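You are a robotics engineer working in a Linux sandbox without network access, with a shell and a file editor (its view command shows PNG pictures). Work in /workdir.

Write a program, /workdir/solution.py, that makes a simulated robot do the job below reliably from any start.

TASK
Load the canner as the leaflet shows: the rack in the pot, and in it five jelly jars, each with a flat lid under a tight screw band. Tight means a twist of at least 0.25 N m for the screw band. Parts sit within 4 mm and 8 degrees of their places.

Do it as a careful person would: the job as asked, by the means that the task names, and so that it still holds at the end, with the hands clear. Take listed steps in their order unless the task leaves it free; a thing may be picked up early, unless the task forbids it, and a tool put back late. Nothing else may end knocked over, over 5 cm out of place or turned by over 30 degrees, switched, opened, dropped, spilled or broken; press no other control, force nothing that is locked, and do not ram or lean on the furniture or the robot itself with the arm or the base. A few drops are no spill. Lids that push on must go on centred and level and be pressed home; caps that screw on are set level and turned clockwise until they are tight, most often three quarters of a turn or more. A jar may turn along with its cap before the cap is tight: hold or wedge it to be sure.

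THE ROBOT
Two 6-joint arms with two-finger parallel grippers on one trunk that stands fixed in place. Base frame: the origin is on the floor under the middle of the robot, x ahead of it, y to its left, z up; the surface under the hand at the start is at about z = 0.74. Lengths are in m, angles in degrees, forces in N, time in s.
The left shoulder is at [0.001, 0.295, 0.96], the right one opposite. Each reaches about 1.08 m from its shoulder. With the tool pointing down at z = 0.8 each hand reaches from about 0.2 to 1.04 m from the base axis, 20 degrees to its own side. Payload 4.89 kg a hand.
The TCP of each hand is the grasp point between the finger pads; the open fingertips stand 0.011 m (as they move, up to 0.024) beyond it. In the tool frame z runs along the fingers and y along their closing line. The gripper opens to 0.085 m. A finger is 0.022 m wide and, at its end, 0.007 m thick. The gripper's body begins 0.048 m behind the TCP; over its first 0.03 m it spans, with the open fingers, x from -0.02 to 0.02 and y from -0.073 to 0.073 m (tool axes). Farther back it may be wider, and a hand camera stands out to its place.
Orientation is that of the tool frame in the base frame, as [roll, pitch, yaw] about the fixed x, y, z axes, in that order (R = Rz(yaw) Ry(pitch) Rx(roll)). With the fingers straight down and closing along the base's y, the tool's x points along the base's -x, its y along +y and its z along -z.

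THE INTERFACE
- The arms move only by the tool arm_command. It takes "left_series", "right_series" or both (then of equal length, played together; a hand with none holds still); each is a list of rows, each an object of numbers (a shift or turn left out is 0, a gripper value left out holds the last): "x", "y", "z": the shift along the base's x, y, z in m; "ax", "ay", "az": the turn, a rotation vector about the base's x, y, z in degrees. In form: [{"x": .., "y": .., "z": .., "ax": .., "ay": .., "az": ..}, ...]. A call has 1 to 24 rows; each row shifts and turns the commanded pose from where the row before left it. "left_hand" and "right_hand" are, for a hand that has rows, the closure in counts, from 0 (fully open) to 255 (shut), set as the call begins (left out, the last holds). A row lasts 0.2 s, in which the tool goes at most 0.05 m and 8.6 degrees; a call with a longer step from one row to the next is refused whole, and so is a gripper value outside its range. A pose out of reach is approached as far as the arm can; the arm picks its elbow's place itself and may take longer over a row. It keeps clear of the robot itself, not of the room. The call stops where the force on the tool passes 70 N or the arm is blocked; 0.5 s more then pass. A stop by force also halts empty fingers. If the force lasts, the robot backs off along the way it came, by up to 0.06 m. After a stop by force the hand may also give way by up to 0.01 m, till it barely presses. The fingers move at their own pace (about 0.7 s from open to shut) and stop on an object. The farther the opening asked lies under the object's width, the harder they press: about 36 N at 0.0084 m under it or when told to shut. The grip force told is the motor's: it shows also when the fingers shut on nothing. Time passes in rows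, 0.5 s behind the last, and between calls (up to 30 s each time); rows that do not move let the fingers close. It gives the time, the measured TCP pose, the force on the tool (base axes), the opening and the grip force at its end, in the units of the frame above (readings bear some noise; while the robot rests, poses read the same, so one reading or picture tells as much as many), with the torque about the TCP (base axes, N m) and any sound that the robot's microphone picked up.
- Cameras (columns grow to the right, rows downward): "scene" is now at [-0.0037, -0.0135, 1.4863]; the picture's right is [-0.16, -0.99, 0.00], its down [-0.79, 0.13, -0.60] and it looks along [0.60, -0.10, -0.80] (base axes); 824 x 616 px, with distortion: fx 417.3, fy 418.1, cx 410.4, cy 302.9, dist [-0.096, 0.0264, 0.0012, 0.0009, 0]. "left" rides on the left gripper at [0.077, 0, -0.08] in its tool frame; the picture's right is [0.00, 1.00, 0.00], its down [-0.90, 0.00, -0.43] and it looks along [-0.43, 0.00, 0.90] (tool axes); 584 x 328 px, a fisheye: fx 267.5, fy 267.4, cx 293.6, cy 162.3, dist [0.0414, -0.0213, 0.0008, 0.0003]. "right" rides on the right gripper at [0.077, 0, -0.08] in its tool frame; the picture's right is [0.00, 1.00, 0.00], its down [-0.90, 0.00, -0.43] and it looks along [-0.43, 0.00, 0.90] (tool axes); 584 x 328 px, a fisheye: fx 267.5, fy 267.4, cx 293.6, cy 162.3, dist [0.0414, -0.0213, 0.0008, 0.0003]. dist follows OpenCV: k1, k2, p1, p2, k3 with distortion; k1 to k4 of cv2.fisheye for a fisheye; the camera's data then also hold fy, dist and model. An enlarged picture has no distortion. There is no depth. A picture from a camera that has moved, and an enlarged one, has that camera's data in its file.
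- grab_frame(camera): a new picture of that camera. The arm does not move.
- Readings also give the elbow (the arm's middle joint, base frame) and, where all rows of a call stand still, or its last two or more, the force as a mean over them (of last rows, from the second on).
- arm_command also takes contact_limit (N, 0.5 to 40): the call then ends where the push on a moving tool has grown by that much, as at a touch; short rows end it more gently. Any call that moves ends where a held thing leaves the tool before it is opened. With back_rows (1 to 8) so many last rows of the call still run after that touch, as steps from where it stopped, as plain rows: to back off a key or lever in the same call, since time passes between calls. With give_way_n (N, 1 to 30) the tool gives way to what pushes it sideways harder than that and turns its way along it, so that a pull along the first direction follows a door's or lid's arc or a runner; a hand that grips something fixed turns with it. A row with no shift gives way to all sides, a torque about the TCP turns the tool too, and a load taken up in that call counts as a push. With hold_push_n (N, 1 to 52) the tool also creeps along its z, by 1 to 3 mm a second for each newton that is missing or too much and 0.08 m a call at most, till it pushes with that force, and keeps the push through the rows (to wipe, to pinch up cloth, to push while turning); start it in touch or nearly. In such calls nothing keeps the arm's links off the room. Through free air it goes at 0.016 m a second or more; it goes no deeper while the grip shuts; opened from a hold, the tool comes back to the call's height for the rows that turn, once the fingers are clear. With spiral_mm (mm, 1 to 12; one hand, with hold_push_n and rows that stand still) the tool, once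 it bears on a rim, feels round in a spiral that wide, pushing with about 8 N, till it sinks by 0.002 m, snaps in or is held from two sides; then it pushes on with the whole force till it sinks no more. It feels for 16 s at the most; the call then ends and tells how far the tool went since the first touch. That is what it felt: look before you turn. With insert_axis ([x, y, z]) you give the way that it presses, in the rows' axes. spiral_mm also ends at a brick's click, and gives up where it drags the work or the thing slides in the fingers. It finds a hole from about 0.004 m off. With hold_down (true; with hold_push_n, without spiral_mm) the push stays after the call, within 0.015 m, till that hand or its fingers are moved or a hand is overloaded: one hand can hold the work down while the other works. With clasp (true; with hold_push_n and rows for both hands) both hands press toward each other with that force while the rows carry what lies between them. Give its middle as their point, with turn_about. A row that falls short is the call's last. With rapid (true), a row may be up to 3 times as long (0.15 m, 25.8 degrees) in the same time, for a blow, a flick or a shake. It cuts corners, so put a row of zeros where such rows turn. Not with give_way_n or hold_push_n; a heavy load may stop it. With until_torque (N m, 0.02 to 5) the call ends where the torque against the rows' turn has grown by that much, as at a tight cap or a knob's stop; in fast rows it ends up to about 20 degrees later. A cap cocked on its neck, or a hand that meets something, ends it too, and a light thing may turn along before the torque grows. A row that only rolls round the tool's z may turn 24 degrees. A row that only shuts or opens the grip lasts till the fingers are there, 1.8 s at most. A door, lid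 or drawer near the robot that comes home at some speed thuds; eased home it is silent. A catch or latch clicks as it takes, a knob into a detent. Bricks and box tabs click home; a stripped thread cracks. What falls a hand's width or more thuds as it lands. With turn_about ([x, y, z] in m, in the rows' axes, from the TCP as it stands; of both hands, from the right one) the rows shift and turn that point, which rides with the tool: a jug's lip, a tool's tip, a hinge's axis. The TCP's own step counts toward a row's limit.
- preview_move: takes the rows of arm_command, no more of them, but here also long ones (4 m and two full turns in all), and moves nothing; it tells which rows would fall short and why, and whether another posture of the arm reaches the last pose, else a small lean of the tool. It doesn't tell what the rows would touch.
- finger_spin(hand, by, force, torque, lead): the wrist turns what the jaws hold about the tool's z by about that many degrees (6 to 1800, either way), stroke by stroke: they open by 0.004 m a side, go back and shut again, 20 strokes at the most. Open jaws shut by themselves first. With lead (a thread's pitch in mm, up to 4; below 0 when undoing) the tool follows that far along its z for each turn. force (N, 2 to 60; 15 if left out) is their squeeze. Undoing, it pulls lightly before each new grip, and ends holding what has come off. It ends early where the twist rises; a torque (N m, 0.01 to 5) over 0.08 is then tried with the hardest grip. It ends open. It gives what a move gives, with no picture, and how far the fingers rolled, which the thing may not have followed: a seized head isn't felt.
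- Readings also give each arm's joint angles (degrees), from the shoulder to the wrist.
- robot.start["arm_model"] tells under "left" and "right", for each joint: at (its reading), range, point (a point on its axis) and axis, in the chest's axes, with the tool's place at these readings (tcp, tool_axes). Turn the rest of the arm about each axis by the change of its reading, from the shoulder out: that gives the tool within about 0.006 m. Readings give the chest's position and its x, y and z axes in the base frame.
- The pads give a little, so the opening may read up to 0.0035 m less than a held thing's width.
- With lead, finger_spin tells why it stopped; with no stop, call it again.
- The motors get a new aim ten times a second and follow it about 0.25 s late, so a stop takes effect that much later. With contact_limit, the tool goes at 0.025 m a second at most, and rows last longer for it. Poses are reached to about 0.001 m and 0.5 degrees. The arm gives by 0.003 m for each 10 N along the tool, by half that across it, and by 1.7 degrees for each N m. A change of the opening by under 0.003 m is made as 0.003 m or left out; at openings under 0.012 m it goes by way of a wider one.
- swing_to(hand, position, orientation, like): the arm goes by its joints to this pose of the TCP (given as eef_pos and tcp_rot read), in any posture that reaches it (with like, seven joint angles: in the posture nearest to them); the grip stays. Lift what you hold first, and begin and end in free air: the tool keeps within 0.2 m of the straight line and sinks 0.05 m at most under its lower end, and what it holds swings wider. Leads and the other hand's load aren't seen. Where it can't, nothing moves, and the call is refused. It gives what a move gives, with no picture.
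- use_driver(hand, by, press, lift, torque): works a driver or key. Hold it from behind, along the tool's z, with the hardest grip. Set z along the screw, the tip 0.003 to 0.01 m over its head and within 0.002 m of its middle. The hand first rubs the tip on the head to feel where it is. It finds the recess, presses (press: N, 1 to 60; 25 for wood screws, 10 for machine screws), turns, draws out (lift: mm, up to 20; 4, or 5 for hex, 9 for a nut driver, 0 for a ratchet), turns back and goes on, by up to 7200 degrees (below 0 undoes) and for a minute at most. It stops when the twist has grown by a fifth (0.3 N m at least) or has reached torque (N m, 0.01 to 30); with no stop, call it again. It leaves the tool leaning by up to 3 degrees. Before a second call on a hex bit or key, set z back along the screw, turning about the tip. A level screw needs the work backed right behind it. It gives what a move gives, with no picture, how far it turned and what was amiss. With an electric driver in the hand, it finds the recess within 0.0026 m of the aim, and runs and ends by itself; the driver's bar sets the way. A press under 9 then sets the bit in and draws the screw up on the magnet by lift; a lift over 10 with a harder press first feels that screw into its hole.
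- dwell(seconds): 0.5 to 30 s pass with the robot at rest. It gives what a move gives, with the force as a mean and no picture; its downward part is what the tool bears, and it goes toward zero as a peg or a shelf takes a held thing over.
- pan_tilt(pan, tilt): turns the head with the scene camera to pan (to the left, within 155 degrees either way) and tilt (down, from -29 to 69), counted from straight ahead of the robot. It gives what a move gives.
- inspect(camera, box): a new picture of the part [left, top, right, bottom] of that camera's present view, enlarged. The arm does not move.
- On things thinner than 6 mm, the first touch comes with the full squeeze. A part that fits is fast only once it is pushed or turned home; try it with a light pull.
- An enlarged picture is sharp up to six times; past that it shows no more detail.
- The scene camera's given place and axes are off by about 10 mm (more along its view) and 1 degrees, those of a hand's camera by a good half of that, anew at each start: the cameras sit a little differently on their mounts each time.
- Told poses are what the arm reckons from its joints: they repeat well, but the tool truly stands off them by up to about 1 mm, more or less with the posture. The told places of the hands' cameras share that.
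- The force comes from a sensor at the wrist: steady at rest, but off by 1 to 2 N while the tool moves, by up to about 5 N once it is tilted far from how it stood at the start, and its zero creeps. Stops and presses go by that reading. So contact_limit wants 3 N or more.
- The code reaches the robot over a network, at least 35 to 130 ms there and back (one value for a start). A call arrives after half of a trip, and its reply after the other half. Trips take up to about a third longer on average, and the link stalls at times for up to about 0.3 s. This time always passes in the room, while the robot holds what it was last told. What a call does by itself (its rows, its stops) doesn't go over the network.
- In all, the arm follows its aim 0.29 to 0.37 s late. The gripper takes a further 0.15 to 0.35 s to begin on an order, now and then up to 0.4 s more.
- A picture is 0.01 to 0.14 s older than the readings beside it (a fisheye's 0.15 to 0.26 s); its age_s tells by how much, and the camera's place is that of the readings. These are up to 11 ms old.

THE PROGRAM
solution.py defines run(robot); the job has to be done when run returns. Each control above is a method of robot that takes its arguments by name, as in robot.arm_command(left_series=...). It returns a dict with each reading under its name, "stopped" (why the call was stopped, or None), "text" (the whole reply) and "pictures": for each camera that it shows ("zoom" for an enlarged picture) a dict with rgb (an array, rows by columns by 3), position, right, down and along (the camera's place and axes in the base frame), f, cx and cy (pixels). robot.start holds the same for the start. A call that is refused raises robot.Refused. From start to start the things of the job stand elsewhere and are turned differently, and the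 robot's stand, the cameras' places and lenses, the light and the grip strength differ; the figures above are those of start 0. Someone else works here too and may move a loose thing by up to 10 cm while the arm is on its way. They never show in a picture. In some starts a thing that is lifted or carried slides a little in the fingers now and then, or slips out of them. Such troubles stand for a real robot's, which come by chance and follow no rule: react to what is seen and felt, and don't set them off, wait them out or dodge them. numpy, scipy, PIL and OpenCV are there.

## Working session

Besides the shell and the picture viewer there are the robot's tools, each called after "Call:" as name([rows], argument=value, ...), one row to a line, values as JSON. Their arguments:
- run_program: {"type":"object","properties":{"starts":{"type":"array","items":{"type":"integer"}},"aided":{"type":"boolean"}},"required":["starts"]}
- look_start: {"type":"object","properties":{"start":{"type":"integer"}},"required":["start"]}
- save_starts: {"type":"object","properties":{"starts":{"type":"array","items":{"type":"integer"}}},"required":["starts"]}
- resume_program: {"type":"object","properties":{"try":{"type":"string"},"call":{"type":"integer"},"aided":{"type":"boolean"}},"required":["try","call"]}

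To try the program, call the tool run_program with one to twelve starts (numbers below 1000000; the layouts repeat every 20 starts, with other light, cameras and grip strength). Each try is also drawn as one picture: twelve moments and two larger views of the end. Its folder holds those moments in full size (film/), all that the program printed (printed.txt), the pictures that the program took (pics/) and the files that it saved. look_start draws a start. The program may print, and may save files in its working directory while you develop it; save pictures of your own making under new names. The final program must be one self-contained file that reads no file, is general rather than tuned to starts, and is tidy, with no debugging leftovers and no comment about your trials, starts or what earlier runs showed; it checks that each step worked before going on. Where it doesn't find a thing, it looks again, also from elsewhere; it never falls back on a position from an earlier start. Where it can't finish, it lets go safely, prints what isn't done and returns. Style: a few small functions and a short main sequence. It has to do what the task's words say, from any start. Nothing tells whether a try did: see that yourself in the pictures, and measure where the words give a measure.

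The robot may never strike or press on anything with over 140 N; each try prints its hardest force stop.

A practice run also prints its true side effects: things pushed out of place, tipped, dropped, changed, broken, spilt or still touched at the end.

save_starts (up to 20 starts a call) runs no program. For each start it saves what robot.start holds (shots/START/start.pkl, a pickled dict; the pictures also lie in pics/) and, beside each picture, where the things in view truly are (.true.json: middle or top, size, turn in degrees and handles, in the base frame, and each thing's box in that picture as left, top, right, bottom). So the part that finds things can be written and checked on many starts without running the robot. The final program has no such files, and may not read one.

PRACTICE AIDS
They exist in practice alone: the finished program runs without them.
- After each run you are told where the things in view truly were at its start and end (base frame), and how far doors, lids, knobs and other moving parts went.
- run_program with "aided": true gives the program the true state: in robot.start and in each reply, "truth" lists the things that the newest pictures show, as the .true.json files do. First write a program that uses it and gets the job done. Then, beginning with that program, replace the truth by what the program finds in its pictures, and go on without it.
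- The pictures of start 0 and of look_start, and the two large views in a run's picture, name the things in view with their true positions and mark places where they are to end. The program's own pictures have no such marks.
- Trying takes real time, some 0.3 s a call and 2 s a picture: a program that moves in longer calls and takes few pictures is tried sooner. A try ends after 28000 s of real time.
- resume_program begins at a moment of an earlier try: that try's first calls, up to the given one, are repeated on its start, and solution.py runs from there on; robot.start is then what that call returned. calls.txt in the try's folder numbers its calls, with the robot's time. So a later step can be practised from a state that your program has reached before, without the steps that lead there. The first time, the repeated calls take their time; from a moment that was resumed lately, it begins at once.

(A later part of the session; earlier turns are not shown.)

Call:
run_program(starts=[17,32,0,2,4,6], aided=true)

```text
start 17: the program ran to its end; ended at 497 s after 358 calls; force stops 0; side effects: none; picture: runs/027_start17/film.png
truly, at the start (base frame, m): canner pot middle [0.807, -0.067, 0.79], turned -99.0 degrees; jar rack middle [0.899, 0.375, 0.81], turned -103.0 degrees; jelly jar middle [0.593, -0.171, 0.779], turned -94.0 degrees; flat lid middle [0.916, -0.338, 0.763], turned -90.0 degrees; jelly jar middle [0.6, -0.255, 0.779], turned -95.0 degrees; flat lid middle [0.916, -0.423, 0.763], turned -90.0 degrees; jelly jar middle [0.704, -0.359, 0.779], turned -172.0 degrees; flat lid middle [0.916, -0.508, 0.763], turned -90.0 degrees; jelly jar middle [0.749, -0.618, 0.779], turned -140.0 degrees; flat lid middle [0.832,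 -0.38, 0.763], turned -90.0 degrees; jelly jar middle [0.692, -0.477, 0.779], turned 53.0 degrees; flat lid middle [0.832, -0.466, 0.763], turned -90.0 degrees; screw band middle [0.599, -0.021, 0.748], turned -96.0 degrees; screw band middle [0.608, 0.073, 0.748], turned -96.0 degrees; screw band middle [0.594, 0.161, 0.748], turned -90.0 degrees; screw band middle [0.624, 0.259, 0.748], turned -99.0 degrees
truly, at the end (base frame, m): canner pot middle [0.807, -0.067, 0.79], turned -99.0 degrees; jar rack middle [0.808, -0.065, 0.814], turned -98.0 degrees; jelly jar middle [0.593, -0.171, 0.779], turned -94.0 degrees; flat lid middle [0.9, -0.276, 0.741], turned 115.0 degrees; jelly jar middle [0.6, -0.255, 0.779], turned -95.0 degrees; flat lid middle [0.88, -0.318, 0.751], turned 56.0 degrees; jelly jar middle [0.704, -0.359, 0.779], turned -172.0 degrees; flat lid middle [0.773, -0.148, 0.755], turned -83.0 degrees; jelly jar middle [0.749, -0.618, 0.779], turned -140.0 degrees; flat lid middle [0.872, -0.502, 0.751], turned -93.0 degrees; jelly jar middle [0.692, -0.477, 0.779], turned 53.0 degrees; flat lid middle [0.738, -0.102, 0.755], turned 146.0 degrees; screw band middle [0.599, -0.021, 0.748], turned -95.0 degrees; screw band middle [0.607, 0.074, 0.748], turned -97.0 degrees; screw band middle [0.594, 0.161, 0.748], turned -90.0 degrees; screw band middle [0.624, 0.259, 0.748], turned -99.0 degrees
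ark
    arm.park()
    ~~~~~~~~^^
  File "solution.py", line 389, in park
    self.go(home, stance=(0, 0))
    ~~~~~~~^^^^^^^^^^^^^^^^^^^^^
  File "solution.py", line 357, in go
    raise Trouble(f'the {self.side} hand is held up on its way')
<run_path>.Trouble: the right hand is held up on its way

start 32: the program ran to its end; ended at 547 s after 360 calls; force stops 0; side effects: none; picture: runs/027_start32/film.png
truly, at the start (base frame, m): canner pot middle [0.781, 0.01, 0.79], turned -91.0 degrees; jar rack middle [0.957, 0.309, 0.81], turned 94.0 degrees; jelly jar middle [0.582, -0.053, 0.779], turned -86.0 degrees; flat lid middle [0.893, -0.224, 0.763], turned -95.0 degrees; jelly jar middle [0.587, -0.221, 0.779], turned -41.0 degrees; flat lid middle [0.886, -0.309, 0.763], turned -95.0 degrees; jelly jar middle [0.689, -0.229, 0.779], turned 4.0 degrees; flat lid middle [0.879, -0.394, 0.763], turned -95.0 degrees; jelly jar middle [0.589, -0.478, 0.779], turned -70.0 degrees; flat lid middle [0.806, -0.259, 0.763], turned -95.0 degrees; jelly jar middle [0.634, -0.378, 0.779], turned -113.0 degrees; flat lid middle [0.799, -0.345, 0.763], turned -95.0 degrees; screw band middle [0.593, 0.145, 0.748], turned -93.0 degrees; screw band middle [0.679, 0.258, 0.748], turned -90.0 degrees; screw band middle [0.699, 0.406, 0.748], turned -175.0 degrees; screw band middle [0.584, 0.374, 0.748], turned 26.0 degrees
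truly, at the end (base frame, m): canner pot middle [0.781, 0.01, 0.79], turned -91.0 degrees; jar rack middle [0.781, 0.011, 0.814], turned 53.0 degrees; jelly jar middle [0.582, -0.053, 0.779], turned -86.0 degrees; flat lid middle [0.718, -0.032, 0.758], turned -78.0 degrees; jelly jar middle [0.587, -0.221, 0.779], turned -41.0 degrees; flat lid middle [0.716, -0.035, 0.763], turned -159.0 degrees; jelly jar middle [0.689, -0.229, 0.779], turned 4.0 degrees; flat lid middle [0.977, -0.46, 0.741], turned -155.0 degrees; jelly jar middle [0.589, -0.478, 0.779], turned -70.0 degrees; jelly jar middle [0.634, -0.378, 0.779], turned -113.0 degrees; flat lid middle [0.717, -0.036, 0.76], turned 88.0 degrees; screw band middle [0.593, 0.145, 0.748], turned -93.0 degrees; screw band middle [0.679, 0.258, 0.748], turned -90.0 degrees; screw band middle [0.699, 0.406, 0.748], turned -175.0 degrees; screw band middle [0.584, 0.374, 0.748], turned 26.0 degrees; screw band middle [0.721, 0.057, 0.762], turned -69.0 degrees

start 0: the program ran to its end; ended at 391 s after 277 calls; force stops 0; side effects: none; picture: runs/027_start0/film.png
truly, at the start (base frame, m): canner pot middle [0.617, -0.112, 0.79], turned -86.0 degrees; jar rack middle [0.636, 0.226, 0.81], turned -86.0 degrees; jelly jar middle [0.404, -0.206, 0.779], turned -89.0 degrees; flat lid middle [0.689, -0.354, 0.763], turned -80.0 degrees; jelly jar middle [0.369, -0.292, 0.779], turned 113.0 degrees; flat lid middle [0.704, -0.437, 0.763], turned -80.0 degrees; jelly jar middle [0.438, -0.403, 0.779], turned -143.0 degrees; flat lid middle [0.72, -0.521, 0.763], turned -80.0 degrees; jelly jar middle [0.488, -0.526, 0.779], turned 44.0 degrees; flat lid middle [0.614, -0.41, 0.763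], turned -80.0 degrees; jelly jar middle [0.479, -0.627, 0.779], turned -16.0 degrees; flat lid middle [0.629, -0.495, 0.763], turned -80.0 degrees; screw band middle [0.399, -0.106, 0.748], turned -105.0 degrees; screw band middle [0.431, -0.016, 0.748], turned -91.0 degrees; screw band middle [0.409, 0.086, 0.748], turned 26.0 degrees; screw band middle [0.57, 0.426, 0.748], turned 94.0 degrees
truly, at the end (base frame, m): canner pot middle [0.617, -0.112, 0.79], turned -86.0 degrees; jar rack middle [0.617, -0.111, 0.814], turned -87.0 degrees; jelly jar middle [0.404, -0.206, 0.779], turned -89.0 degrees; flat lid middle [0.562, -0.171, 0.758], turned -99.0 degrees; jelly jar middle [0.369, -0.292, 0.779], turned 113.0 degrees; flat lid middle [0.554, -0.093, 0.755], turned -1.0 degrees; jelly jar middle [0.438, -0.403, 0.779], turned -143.0 degrees; flat lid middle [0.811, -0.679, 0.741], turned 134.0 degrees; jelly jar middle [0.488, -0.526, 0.779], turned 44.0 degrees; flat lid middle [0.495, -0.415, 0.741], turned -116.0 degrees; jelly jar middle [0.479, -0.627, 0.779], turned -16.0 degrees; flat lid middle [0.555, -0.162, 0.755], turned -81.0 degrees; screw band middle [0.399, -0.106, 0.748], turned -105.0 degrees; screw band middle [0.431, -0.016, 0.748], turned -91.0 degrees; screw band middle [0.409, 0.086, 0.748], turned 26.0 degrees; screw band middle [0.57, 0.426, 0.748], turned 94.0 degrees

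start 2: the program ran to its end; ended at 553 s after 390 calls; force stops 0; side effects: none; picture: runs/027_start2/film.png
truly, at the start (base frame, m): canner pot middle [0.641, 0.017, 0.79], turned -94.0 degrees; jar rack middle [0.665, 0.414, 0.81], turned 143.0 degrees; jelly jar middle [0.452, -0.021, 0.779], turned 17.0 degrees; flat lid middle [0.722, -0.205, 0.763], turned -90.0 degrees; jelly jar middle [0.509, -0.203, 0.779], turned -106.0 degrees; flat lid middle [0.722, -0.29, 0.763], turned -90.0 degrees; jelly jar middle [0.484, -0.332, 0.779], turned -129.0 degrees; flat lid middle [0.722, -0.375, 0.763], turned -90.0 degrees; jelly jar middle [0.635, -0.468, 0.779], turned -63.0 degrees; flat lid middle [0.638, -0.247, 0.763], turned -90.0 degrees; jelly jar middle [0.538, -0.497, 0.779], turned 9.0 degrees; flat lid middle [0.638, -0.333, 0.763], turned -90.0 degrees; screw band middle [0.43, 0.074, 0.748], turned -92.0 degrees; screw band middle [0.452, 0.154, 0.748], turned -100.0 degrees; screw band middle [0.441, 0.244, 0.748], turned -102.0 degrees; screw band middle [0.447, 0.349, 0.748], turned -94.0 degrees
truly, at the end (base frame, m): canner pot middle [0.641, 0.017, 0.79], turned -94.0 degrees; jar rack middle [0.641, 0.017, 0.814], turned 122.0 degrees; jelly jar middle [0.452, -0.021, 0.779], turned 17.0 degrees; flat lid middle [0.561, -0.032, 0.758], turned -86.0 degrees; jelly jar middle [0.509, -0.203, 0.779], turned -106.0 degrees; flat lid middle [0.581, -0.015, 0.755], turned -160.0 degrees; jelly jar middle [0.484, -0.332, 0.779], turned -129.0 degrees; flat lid middle [0.577, -0.022, 0.765], turned 108.0 degrees; jelly jar middle [0.635, -0.468, 0.779], turned -63.0 degrees; flat lid middle [0.57, -0.023,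 0.763], turned -16.0 degrees; jelly jar middle [0.538, -0.497, 0.779], turned 9.0 degrees; flat lid middle [0.571, -0.016, 0.76], turned -82.0 degrees; screw band middle [0.43, 0.074, 0.748], turned -92.0 degrees; screw band middle [0.452, 0.154, 0.748], turned -100.0 degrees; screw band middle [0.441, 0.244, 0.748], turned -102.0 degrees; screw band middle [0.554, -0.011, 0.79], turned 8.0 degrees
ark
    arm.park()
    ~~~~~~~~^^
  File "solution.py", line 389, in park
    self.go(home, stance=(0, 0))
    ~~~~~~~^^^^^^^^^^^^^^^^^^^^^
  File "solution.py", line 357, in go
    raise Trouble(f'the {self.side} hand is held up on its way')
<run_path>.Trouble: the right hand is held up on its way

start 4: the program ran to its end; ended at 552 s after 366 calls; force stops 0; side effects: none; picture: runs/027_start4/film.png
truly, at the start (base frame, m): canner pot middle [0.712, -0.02, 0.79], turned -91.0 degrees; jar rack middle [0.807, 0.323, 0.81], turned -33.0 degrees; jelly jar middle [0.502, -0.101, 0.779], turned -152.0 degrees; flat lid middle [0.8, -0.25, 0.763], turned -90.0 degrees; jelly jar middle [0.549, -0.31, 0.779], turned 144.0 degrees; flat lid middle [0.8, -0.335, 0.763], turned -90.0 degrees; jelly jar middle [0.526, -0.2, 0.779], turned 69.0 degrees; flat lid middle [0.8, -0.42, 0.763], turned -90.0 degrees; jelly jar middle [0.54, -0.415, 0.779], turned 94.0 degrees; flat lid middle [0.716, -0.292, 0.763], turned -90.0 degrees; jelly jar middle [0.552, -0.523, 0.779], turned -161.0 degrees; flat lid middle [0.716, -0.378, 0.763], turned -90.0 degrees; screw band middle [0.502, 0.016, 0.748], turned -97.0 degrees; screw band middle [0.515, 0.178, 0.748], turned -57.0 degrees; screw band middle [0.57, 0.385, 0.748], turned 9.0 degrees; screw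 band middle [0.546, 0.272, 0.748], turned -107.0 degrees
truly, at the end (base frame, m): canner pot middle [0.712, -0.02, 0.79], turned -91.0 degrees; jar rack middle [0.712, -0.019, 0.814], turned -92.0 degrees; jelly jar middle [0.502, -0.101, 0.779], turned -152.0 degrees; jelly jar middle [0.549, -0.31, 0.779], turned 144.0 degrees; flat lid middle [0.6, -0.001, 0.779], turned 132.0 degrees; jelly jar middle [0.526, -0.2, 0.779], turned 69.0 degrees; flat lid middle [0.675, -0.109, 0.77], turned 108.0 degrees; jelly jar middle [0.54, -0.415, 0.779], turned 94.0 degrees; flat lid middle [0.681, -0.169, 0.741], turned 109.0 degrees; jelly jar middle [0.552, -0.523, 0.779], turned -161.0 degrees; flat lid middle [0.647, -0.062, 0.755], turned -69.0 degrees; screw band middle [0.502, 0.016, 0.748], turned -97.0 degrees; screw band middle [0.515, 0.178, 0.748], turned -57.0 degrees; screw band middle [0.57, 0.385, 0.748], turned 9.0 degrees; screw band middle [0.546, 0.272, 0.748], turned -107.0 degrees; screw band middle [0.651, 0.029, 0.762], turned -40.0 degrees
Trying again: the rack slipped out.
Trying again: the views of the rack do not agree.

start 6: the program ran to its end; ended at 408 s after 284 calls; force stops 0; side effects: none; picture: runs/027_start6/film.png
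truly, at the start (base frame, m): canner pot middle [0.759, 0.062, 0.79], turned -85.0 degrees; jar rack middle [0.826, 0.384, 0.81], turned -89.0 degrees; jelly jar middle [0.548, -0.041, 0.779], turned -114.0 degrees; flat lid middle [0.819, -0.196, 0.763], turned -90.0 degrees; jelly jar middle [0.519, -0.211, 0.779], turned -5.0 degrees; flat lid middle [0.819, -0.281, 0.763], turned -90.0 degrees; jelly jar middle [0.649, -0.239, 0.779], turned -70.0 degrees; flat lid middle [0.818, -0.366, 0.763], turned -90.0 degrees; jelly jar middle [0.637, -0.355, 0.779], turned -135.0 degrees; flat lid middle [0.735, -0.238, 0.763], turned -90.0 degrees; jelly jar middle [0.68, -0.471, 0.779], turned 43.0 degrees; flat lid middle [0.734, -0.324, 0.763], turned -90.0 degrees; screw band middle [0.537, 0.083, 0.748], turned -180.0 degrees; screw band middle [0.552, 0.16, 0.748], turned -90.0 degrees; screw band middle [0.651, 0.332, 0.748], turned -70.0 degrees; screw band middle [0.564, 0.357, 0.748], turned 8.0 degrees
truly, at the end (base frame, m): 
ark
    arm.park()
    ~~~~~~~~^^
  File "solution.py", line 389, in park
    self.go(home, stance=(0, 0))
    ~~~~~~~^^^^^^^^^^^^^^^^^^^^^
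  File "solution.py", line 357, in go
    raise Trouble(f'the {self.side} hand is held up on its way')
<run_path>.Trouble: the right hand is held up on its way
```

```bash
cd /workdir; for s in 17 32 0 2 4 6; do echo "== $s"; grep -E "^(RESULT|TROUBLE|   approach)|# fallen|# plan fallen|# trouble" runs/027_start$s/log.txt | cut -c1-150; done
```

```text
== 17
   approach the lid does not stay in its place
  # fallen [ 0.8868 -0.5674  0.756 ] 0.50 0.98 [ 0.8884 -0.5654  0.7465] lean 12 True
  # plan fallen [96.  0.] [30.  0.]
RESULT lid fallen [-0.4  0.8 -0. ] sup 0.99
   approach the lid is not where it was
  # fallen [ 0.8985 -0.272   0.756 ] 0.45 0.87 [ 0.9008 -0.275   0.7419] lean 2 True
  # plan fallen [51.  0.] [45.  0.]
TROUBLE the fingers met something beside the lid
   approach the lid does not stay in its place
  # fallen [ 0.897  -0.2767  0.756 ] 0.44 0.87 [ 0.9007 -0.2749  0.7429] lean 3 True
  # plan fallen [51.  0.] [45.  0.]
TROUBLE the fingers met something beside the lid
   approach the lid does not stay in its place
  # fallen [ 0.7717 -0.4165  0.756 ] 0.50 0.98 [ 0.7759 -0.4163  0.746 ] lean 9 True
  # plan fallen [-1.  0.] [40.  0.]
RESULT lid fallen [-0.4  0.7 -0.3] sup 0.99
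   approach the lid does not stay in its place
  # fallen [ 0.8963 -0.274   0.756 ] 0.45 0.87 [ 0.9006 -0.2752  0.7416] lean 0 True
  # plan fallen [51.  0.] [45.  0.]
TROUBLE the fingers met something beside the lid
TROUBLE in setup the right hand is held up on its way
TROUBLE the right hand is held up on its way
TROUBLE the right hand is held up on its way
== 32
TROUBLE in setup the lid does not stay in its place
RESULT lid plain [-0.9  0.1 -0. ] sup 1.00
   approach the lid does not stay in its place
  # fallen [ 0.8961 -0.2245  0.756 ] 0.83 0.97 [ 0.8938 -0.2278  0.7649] lean 2 False
  # plan fallen [39.  0.] [55.  0.]
RESULT lid fallen [-0.6  0.6  0.2] sup 0.99
   approach the lid does not stay in its place
  # fallen [ 0.876  -0.2841  0.756 ] 0.87 0.96 [ 0.8736 -0.2836  0.7604] lean 16 False
  # plan fallen [106.   0.] [50.  0.]
TROUBLE the jaws missed the lid
   approach the lid does not stay in its place
  # fallen [ 0.8683 -0.4872  0.756 ] 0.49 0.97 [ 0.8721 -0.4941  0.7418] lean 2 True
  # plan fallen [5. 0.] [35.  0.]
RESULT lid fallen [-0.7  0.6 -0. ] sup 0.99
   approach the lid does not stay in its place
  # fallen [ 0.8697 -0.284   0.756 ] 0.89 0.96 [ 0.8691 -0.2843  0.7604] lean 15 False
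  # plan fallen [120.   0.] [50.  0.]
RESULT lid fallen [-0.6  0.1 -0.6] sup 0.88
RESULT band plain [-0.5  1.3  0.5] sup 0.99
== 0
TROUBLE in setup the lid does not stay in its place
TROUBLE in setup the lid is not where it was
RESULT lid plain [-0.5 -0.5 -0. ] sup 1.00
   approach the lid does not stay in its place
  # fallen [ 0.714 -0.331  0.756] 0.96 0.99 [ 0.7186 -0.3334  0.7551] lean 27 False
  # plan fallen [16.  0.] [49.  0.]
RESULT lid fallen [-0.  -0.5  0.3] sup 1.00
   approach the lid is not where it was
  # fallen [ 0.6078 -0.3933  0.756 ] 0.50 0.97 [ 0.6064 -0.3901  0.7621] lean 20 True
  # plan fallen [100.   0.] [39.  0.]
TROUBLE the lid slipped out
   approach the lid is not where it was
TROUBLE the lid is not to be found
   approach the lid is not where it was
  # fallen [ 0.6589 -0.3615  0.756 ] 0.49 0.96 [ 0.6574 -0.3621  0.759 ] lean 14 True
  # plan fallen [27.  0.] [44.  0.]
RESULT lid fallen [-0.3  0.2 -0.9] sup 0.99
RESULT band plain [-0.1  0.1 -0. ] sup 0.99
== 2
TROUBLE in setup the lid does not stay in its place
RESULT lid plain [-0.5  0.1 -1.7] sup 0.83
   approach the lid does not stay in its place
  # fallen [ 0.7059 -0.2271  0.756 ] 0.87 0.94 [ 0.7057 -0.2303  0.76  ] lean 17 False
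  # plan fallen [64.  0.] [51.  0.]
RESULT lid fallen [-0.9  0.1 -0.3] sup 1.00
   approach the lid is not where it was
  # fallen [ 0.6686 -0.3275  0.756 ] 0.83 0.91 [ 0.6695 -0.3267  0.7594] lean 17 False
  # plan fallen [6. 0.] [46.  0.]
RESULT lid fallen [-0.4  0.3 -0. ] sup 1.00
   approach the lid does not stay in its place
  # fallen [ 0.5903 -0.2371  0.756 ] 0.89 0.99 [ 0.5937 -0.2348  0.7499] lean 18 False
  # plan fallen [0. 0.] [51.  0.]
RESULT lid fallen [-0.5  0.7  0.3] sup 1.00
   approach the lid is not where it was
  # fallen [ 0.6821 -0.2758  0.756 ] 0.48 0.94 [ 0.6846 -0.2762  0.7521] lean 3 True
  # plan fallen [1. 0.] [51.  0.]
RESULT lid fallen [-0.6  0.3  0.2] sup 0.96
TROUBLE in setup the right hand is held up on its way
TROUBLE the right hand is held up on its way
TROUBLE the right hand is held up on its way
== 4
  # trouble load_rack the rack slipped out
  # trouble load_rack the views of the rack do not agree
   approach the lid does not stay in its place
  # fallen [ 0.7309 -0.3924  0.756 ] 0.98 0.97 [ 0.7344 -0.3917  0.7613] lean 20 False
  # plan fallen [101. -17.] [40.  0.]
TROUBLE the jaws missed the lid
   approach the lid does not stay in its place
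  # fallen [ 0.7416 -0.3893  0.756 ] 0.98 0.97 [ 0.7407 -0.3901  0.761 ] lean 18 False
  # plan fallen [-24.   0.] [40.  0.]
RESULT lid fallen [-1.2  0.6 -0.6] sup 0.99
   approach the lid is not where it was
  # fallen [ 0.8075 -0.3929  0.756 ] 0.48 0.93 [ 0.8061 -0.3896  0.7601] lean 17 True
  # plan fallen [97.  0.] [40.  0.]
RESULT lid fallen [-1.1  0.2 -0.3] sup 0.99
   approach the lid is not where it was
  # fallen [ 0.7811 -0.3435  0.756 ] 0.49 0.96 [ 0.7787 -0.3435  0.7603] lean 18 True
  # plan fallen [30.  0.] [45.  0.]
RESULT lid fallen [-0.8  0.9  0.2] sup 1.00
   approach the lid is not where it was
  # fallen [ 0.6782 -0.1789  0.756 ] 0.46 0.87 [ 0.6813 -0.1683  0.7421] lean 2 True
  # plan fallen [51. 20.] [50.  0.]
TROUBLE the fingers met something beside the lid
RESULT band plain [-0.5  0.2  0.3] sup 0.98
== 6
TROUBLE in setup the lid is not where it was
   approach the lid is not where it was
  # fallen [ 0.8216 -0.2815  0.756 ] 0.48 0.94 [ 0.8188 -0.2813  0.7638] lean 1 True
  # plan fallen [35.  0.] [49.  0.]
RESULT lid fallen [-0.7  0.3 -0. ] sup 1.00
   approach the lid is not where it was
  # fallen [ 0.7999 -0.2289  0.756 ] 0.39 0.75 [ 0.7953 -0.23    0.7525] lean 2 True
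  # plan fallen [74.  0.] [54.  0.]
TROUBLE the fingers met something beside the lid
   approach the lid is not where it was
  # fallen [ 0.7995 -0.2316  0.756 ] 0.39 0.75 [ 0.7954 -0.2305  0.7528] lean 5 True
  # plan fallen [74.  0.] [54.  0.]
TROUBLE the fingers met something beside the lid
   approach the lid is not where it was
  # fallen [ 0.6904 -0.2537  0.756 ] 0.37 0.66 [ 0.6995 -0.2503  0.7504] lean 28 True
  # fallen [ 0.7358 -0.231   0.756 ] 0.84 0.72 [ 0.7356 -0.2356  0.7652] lean 2 False
  # plan fallen [19.  0.] [54.  0.]
TROUBLE the jaws missed the lid
   approach the lid is not where it was
  # fallen [ 0.6903 -0.2531  0.756 ] 0.37 0.70 [ 0.6988 -0.2504  0.7493] lean 29 True
  # plan fallen [-7.  0.] [54.  0.]
TROUBLE the jaws missed the lid
TROUBLE in setup the right hand is held up on its way
TROUBLE the right hand is held up on its way
TROUBLE the right hand is held up on its way
```

```bash
cd /workdir; grep -n -B8 -A1 "TROUBLE the fingers met" runs/027_start17/log.txt | head -14 | cut -c1-260; echo; grep -n -B6 -A1 "TROUBLE the fingers met" runs/027_start6/log.txt | head -9| cut -c1-260; echo;  grep -n -B6 -A1 "TROUBLE the fingers met" runs/027_start4/log.txt | head -9| cut -c1-260; echo; grep -n -B40 -A3 "TROUBLE in setup the right" runs/027_start17/log.txt | cut -c1-260
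```

```text
192- 153  234.4 r 14  [0.8991, -0.2723, 0.8696] d [ 0.6 -0.3 -0.4] [179.8, 0.0, -128.8] F [-0.2, -0.1, 1.0] T [0.03, -0.01, 0.01] w 0.0624 0.0   
193- 154 PIC right insp approach_fallen/find_fallen/look_from
194-  # fallen [ 0.8985 -0.272   0.756 ] 0.45 0.87 [ 0.9008 -0.275   0.7419] lean 2 True
195-  # plan fallen [51.  0.] [45.  0.]
196- 155  236.6 r 3  [0.8989, -0.2723, 0.9243] d [-0.2  0.  -0.7] [179.8, 0.0, -128.9] F [-0.5, 0.1, -0.4] T [0.0, -0.06, -0.01] w 0.0624 0.0   
197- 156  237.7 r 2 {'hand': 70} [0.9009, -0.2757, 0.925] d [-0.3 -0.6  0. ] [-179.5, -0.1, -129.4] F [-0.2, -0.1, 0.4] T [0.01, -0.02, 0.01] w 0.0624 0.0   
198- 157  239.4 r 5 {'hand': 70} [0.9014, -0.2747, 0.773] d [0.2 0.4 0.1] [179.8, 0.0, -129.4] F [-0.2, -0.9, 0.3] T [0.14, -0.05, 0.0] w 0.0624 0.1   
199- 158  240.7 r 5 {'contact_limit': 4} [0.9012, -0.2746, 0.7686] d [-0.   0.5 10.7] [179.9, 0.0, -129.4] F [-0.3, -0.1, 1.7] T [0.01, -0.02, 0.01] w 0.0624 0.1 stopped in row 3 (right hand): the force on the tool changed by as much as was asked; the commande
200:TROUBLE the fingers met something beside the lid
201- 159  242.0 l 1 {'hand': 70} [0.4498, 0.4207, 1.0996] d [ 0.3 -0.1 -0.2] [-180.0, 0.0, 179.9] F [0.04, -0.49, 0.15] T [0.06, 0.01, 0.0] w 0.0619 0.1   
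--
233- 184  274.6 r 14  [0.8976, -0.2768, 0.8699] d [ 0.6 -0.1 -0.1] [-180.0, -0.1, -129.1] F [-0.1, -0.2, 1.0] T [0.02, -0.03, -0.02] w 0.0624 0.4   
234- 185 PIC right insp approach_fallen/find_fallen/look_from
235-  # fallen [ 0.897  -0.2767  0.756 ] 0.44 0.87 [ 0.9007 -0.2749  0.7429] lean 3 True

167-  # fallen [ 0.7999 -0.2289  0.756 ] 0.39 0.75 [ 0.7953 -0.23    0.7525] lean 2 True
168-  # plan fallen [74.  0.] [54.  0.]
169- 135  202.0 r 3  [0.7997, -0.2288, 0.9254] d [0.1 0.1 0.4] [-179.9, 0.0, -125.8] F [0.0, -0.8, -0.3] T [0.12, 0.01, -0.03] w 0.0624 0.0   
170- 136  203.6 r 4 {'hand': 70} [0.796, -0.2304, 0.9249] d [ 0.2 -0.4 -0.1] [179.7, 0.1, -105.8] F [-0.3, 0.6, 0.2] T [-0.06, -0.03, -0.01] w 0.0624 0.0   
171- 137  205.4 r 5 {'hand': 70} [0.7959, -0.2295, 0.7837] d [0.1 0.5 0.2] [179.9, 0.1, -105.3] F [-0.5, 0.5, 1.0] T [-0.07, -0.07, 0.0] w 0.0624 0.1   
172- 138  206.7 r 5 {'contact_limit': 4} [0.7959, -0.2305, 0.7797] d [ 0.1 -0.5 11.2] [179.8, 0.1, -105.4] F [0.7, 0.7, 1.9] T [0.03, 0.03, -0.03] w 0.0624 0.1 stopped in row 4 (right hand): the force on the tool changed by as much as was asked; the commanded 
173:TROUBLE the fingers met something beside the lid
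174- 139  208.1 l 1 {'hand': 70} [0.4496, 0.4205, 1.1006] d [ 0.3  0.1 -0.4] [-179.9, -0.2, 179.5] F [0.56, 0.05, -0.39] T [-0.05, 0.04, 0.0] w 0.0619 0.0   
--

388-  # fallen [ 0.6782 -0.1789  0.756 ] 0.46 0.87 [ 0.6813 -0.1683  0.7421] lean 2 True
389-  # plan fallen [51. 20.] [50.  0.]
390- 311  463.6 r 3  [0.6779, -0.1786, 0.9252] d [-0.4 -0.2  0.2] [-179.9, 0.1, -120.5] F [0.4, -0.8, -0.5] T [0.1, 0.06, -0.02] w 0.0621 0.1   
391- 312  465.2 r 4 {'hand': 70} [0.6776, -0.1729, 0.9252] d [ 0.4 -0.6  0.2] [179.9, 20.0, -129.3] F [0.6, -0.1, 0.3] T [0.01, 0.08, 0.03] w 0.0621 0.1   
392- 313  467.0 r 5 {'hand': 70} [0.6773, -0.1719, 0.7714] d [ 0.1  0.4 -0.7] [180.0, 20.0, -129.7] F [0.6, -0.3, 0.8] T [0.0, 0.13, 0.05] w 0.0621 0.0   
393- 314  468.6 r 4 {'contact_limit': 4} [0.6775, -0.1719, 0.761] d [0.3 0.4 3.9] [180.0, 20.0, -129.7] F [0.9, -0.5, 0.9] T [0.04, 0.12, 0.04] w 0.0621 0.0 stopped in row 4 (right hand): the force on the tool changed by as much as was asked; the commanded   
394:TROUBLE the fingers met something beside the lid
395- 315  470.0 l 1 {'hand': 70} [0.4487, 0.4201, 1.1005] d [ 0.1  0.  -0.2] [-179.6, 0.2, 179.9] F [0.18, -0.12, -0.11] T [0.0, 0.01, 0.01] w 0.0621 0.1   

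352- 277  405.8 r 13  [0.4502, -0.4193, 1.0997] d [ 0.2  0.7 -0.3] [-180.0, 0.1, -179.8] F [0.8, 0.2, 0.6] T [0.0, 0.14, -0.02] w 0.0617 0.1   
353- 279 PIC scene grab experiment/search/overviews
354- 280  409.4 l 7 {'hand': 46} [0.6297, 0.3797, 0.9248] d [-0.3 -0.3 -0.2] [-179.8, -0.2, 149.7] F [0.0, -0.4, 0.5] T [0.05, 0.02, 0.0] w 0.0703 0.1   
355- 281 PIC left grab experiment/approach
356-  # plan band 2 [0.6275 0.365  0.756 ] [-32.   0.] [-32.   0.]
357- 282  411.1 l 4  [0.6272, 0.3649, 0.7992] d [-0.3 -0.1  0.2] [-180.0, 0.2, 148.1] F [0.0, -0.3, 0.6] T [0.06, 0.02, 0.01] w 0.0703 0.0   
358- 283 PIC left insp experiment/approach
359-     fit band  [0.6302 0.3628 0.756 ] sup 0.89 spot [1.52] err(away,side,z) [-0.2  0.7  0. ] tilt 0
360- 284  412.4 l 2 {'hand': 46} [0.6304, 0.3627, 0.7837] d [ 0.2 -0.1 -0.3] [179.6, -0.1, 147.6] F [0.1, -0.3, 0.5] T [0.04, 0.01, 0.0] w 0.0703 0.0   
361- 285  414.1 l 5 {'contact_limit': 4} [0.6305, 0.3628, 0.7658] d [0.3 0.  0.3] [-180.0, 0.2, 147.6] F [0.2, -0.6, 0.7] T [0.08, 0.03, 0.02] w 0.0703 0.0   
362- 286  415.4 l 1 {'hand': 106} [0.6305, 0.3628, 0.7659] d [0.  0.  0.1] [-180.0, 0.2, 147.6] F [0.16, -0.43, 0.67] T [0.07, 0.02, 0.02] w 0.0588 19.2   
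363- 287  417.1 l 5  [0.6302, 0.363, 0.9246] d [-0.3  0.2 -0.4] [-179.9, 0.1, 147.6] F [0.3, -0.6, 0.1] T [0.08, 0.03, -0.02] w 0.0588 19.4   
364- 288  419.8 l 10  [0.599, 0.0013, 1.0495] d [-0.1 -0.4  0.1] [-179.9, 7.8, 116.8] F [0.3, 0.0, 0.2] T [0.03, 0.03, -0.01] w 0.0588 19.1   
365- 289  423.1 r 13 {'hand': 0} [0.522, -0.0395, 1.0325] d [-0.2 -0.6  0.5] [122.8, 89.6, 149.1] F [3.7, 2.5, 2.9] T [-0.15, 0.34, -0.11] w 0.0852 0.1   
366- 290  425.4 r 8  [0.5217, -0.0394, 1.0331] d [-0.3  0.1  0.6] [91.6, -82.6, 113.9] F [3.0, 3.4, 3.5] T [-0.18, 0.44, -0.27] w 0.0852 0.0   
367- 291  427.1 r 5  [0.5902, -0.0059, 1.0316] d [ 0.9 -0.5 -0.4] [91.7, -82.4, 113.8] F [3.6, 3.0, 3.2] T [-0.19, 0.4, -0.17] w 0.0852 0.0   
368- 292  429.2 r 1 {'hand': 106} [0.5893, -0.0052, 1.0312] d [-0.9  0.7 -0.4] [91.8, -82.3, 114.0] F [2.0, 4.62, 3.47] T [-0.18, 0.37, -0.21] w 0.0588 21.3   
369- 293  430.5 l 1 {'hand': 46} [0.5986, 0.0025, 1.0495] d [-0.4  1.2  0. ] [-180.0, 7.9, 116.9] F [1.25, -1.4, 0.08] T [0.01, 0.09, 0.0] w 0.0701 0.2   
370- 294  432.2 l 5  [0.5968, 0.0064, 1.0897] d [ 0.7 -1.   0.6] [-180.0, 7.9, 116.9] F [-0.1, -0.6, 0.1] T [0.08, -0.01, 0.01] w 0.0701 0.0   
371- 295  433.5 l 3  [0.5991, 0.0007, 1.1494] d [-0.9  0.7 -0.1] [-179.8, 0.1, 116.5] F [0.0, -0.4, -0.2] T [0.05, 0.01, 0.0] w 0.0701 0.0   
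372- 296  434.4 r 8  [0.5903, -0.006, 1.0314] d [ 1.  -0.8  0.2] [94.4, -85.3, 111.2] F [3.0, 3.1, 3.0] T [-0.16, 0.38, -0.24] w 0.0588 21.7  ['right hand out of reach, approached as far as the arm can'] 
373- 297  435.7 l 3  [0.6009, -0.0003, 1.0828] d [ 0.9 -0.3 -0.2] [-179.8, 0.1, 116.5] F [0.0, -0.4, 0.8] T [0.05, 0.01, 0.02] w 0.0701 0.0   
374- 298 PIC left insp experiment/take_anew
375-     fit band {'free_height': True} [0.6002 0.002  1.0442] sup 0.88 spot [1.52] err(away,side,z) [-19.2  12.7 288.2] tilt 0
376- 299 PIC left grab experiment/take_anew/STATE
377-   TRUE pot [0.807, -0.067, 0.79] y-99 t0 | rack [0.808, -0.065, 0.814] y-98 t0 
378- 300  437.1 l 2 {'hand': 46} [0.5999, 0.002, 1.0722] d [-0.3 -0.  -0. ] [179.9, -0.3, 116.5] F [-0.3, -1.0, 0.7] T [0.14, -0.03, 0.01] w 0.0701 0.1   
379- 301  438.8 l 5 {'contact_limit': 4} [0.6, 0.0022, 1.0541] d [-0.2  0.2  0.4] [179.9, -0.3, 116.5] F [0.3, -0.6, 0.8] T [0.08, 0.03, 0.01] w 0.0701 0.0   
380- 302  440.8 l 1 {'hand': 106} [0.6004, 0.002, 1.0545] d [ 0.4 -0.2  0.4] [180.0, -0.3, 116.4] F [-0.93, -0.59, 1.02] T [0.06, 0.08, -0.03] w 0.0588 21.8   
381- 303  442.3 r 1 {'hand': 0} [0.59, -0.0058, 1.0312] d [-0.3  0.2 -0.2] [95.3, -85.3, 110.3] F [3.94, 3.33, 3.12] T [-0.16, 0.42, -0.26] w 0.0852 0.1   
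382- 304  444.0 r 5  [0.5226, -0.0396, 1.0319] d [-0.3 -0.2  0.7] [95.4, -85.3, 110.2] F [4.0, 3.3, 3.4] T [-0.16, 0.4, -0.19] w 0.0852 0.0   
383- 305  444.9 r 8  [0.5226, -0.0395, 1.0319] d [0.  0.1 0. ] [95.4, -85.3, 110.2] F [3.7, 3.1, 3.5] T [-0.18, 0.43, -0.2] w 0.0852 0.1  ['right hand out of reach, approached as far as the arm can'] 
384- 306  445.8 r 24  [0.5225, -0.0433, 1.0323] d [ 60.  311.1 -56. ] [102.4, -85.0, 100.8] F [3.5, 3.3, 3.7] T [-0.17, 0.49, -0.26] w 0.0852 0.0  ['right hand out of reach, approached as far as the arm can'] 
385- 307  447.7 r 6  [0.5094, -0.1094, 1.0435] d [-0.6 -0.5 -0.5] [5.9, -75.9, 161.6] F [3.0, 4.5, 4.8] T [0.35, 0.57, -0.69] w 0.0852 0.1   
386- 308  448.6 r 24  [0.5093, -0.1108, 1.0447] d [ 56.9 296.8 -53. ] [4.4, -76.5, 162.0] F [3.8, 3.8, 4.6] T [0.35, 0.53, -0.63] w 0.0852 0.0  ['right hand out of reach, approached as far as the arm can'] 
387- 309  449.5 r 2  [0.5093, -0.1107, 1.0447] d [ 2.4 12.5 -2.3] [4.4, -76.5, 161.9] F [4.0, 3.8, 4.5] T [0.34, 0.51, -0.63] w 0.0852 0.0  ['right hand out of reach, approached as far as the arm can'] 
388- 310  450.4 r 24  [0.5093, -0.1107, 1.0447] d [ 56.9 296.9 -53.1] [4.4, -76.5, 161.9] F [3.8, 3.9, 4.5] T [0.35, 0.53, -0.65] w 0.0852 0.1  ['right hand out of reach, approached as far as the arm can'] 
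389- 311  451.3 r 2  [0.5093, -0.1107, 1.0447] d [ 2.4 12.4 -2.2] [4.4, -76.5, 161.9] F [3.6, 3.9, 4.6] T [0.34, 0.54, -0.63] w 0.0852 0.0  ['right hand out of reach, approached as far as the arm can'] 
390- 312  452.2 r 24  [0.5093, -0.1107, 1.0447] d [ 56.9 296.9 -53.1] [4.4, -76.5, 161.9] F [3.9, 4.0, 4.6] T [0.35, 0.53, -0.66] w 0.0852 0.0  ['right hand out of reach, approached as far as the arm can'] 
391- 313  453.1 r 2  [0.5093, -0.1107, 1.0447] d [ 2.4 12.4 -2.2] [4.4, -76.5, 161.9] F [3.6, 3.9, 4.6] T [0.35, 0.54, -0.63] w 0.0852 0.1  ['right hand out of reach, approached as far as the arm can'] 
392:TROUBLE in setup the right hand is held up on its way
393- 314  454.1 r 24  [0.5093, -0.1108, 1.0447] d [ 56.9 296.8 -53.1] [4.4, -76.5, 161.9] F [3.8, 3.9, 4.5] T [0.35, 0.52, -0.64] w 0.0852 0.1  ['right hand out of reach, approached as far as the arm can'] 
394- 315  455.0 r 2  [0.5093, -0.1107, 1.0447] d [ 2.4 12.5 -2.2] [4.4, -76.5, 161.9] F [3.8, 4.0, 4.4] T [0.34, 0.51, -0.65] w 0.0852 0.0  ['right hand out of reach, approached as far as the arm can'] 
395- 316  455.9 r 24  [0.5093, -0.1108, 1.0447] d [ 56.9 296.8 -53.1] [4.4, -76.5, 161.9] F [3.7, 4.0, 4.5] T [0.34, 0.53, -0.64] w 0.0852 0.1  ['right hand out of reach, approached as far as the arm can'] 
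```

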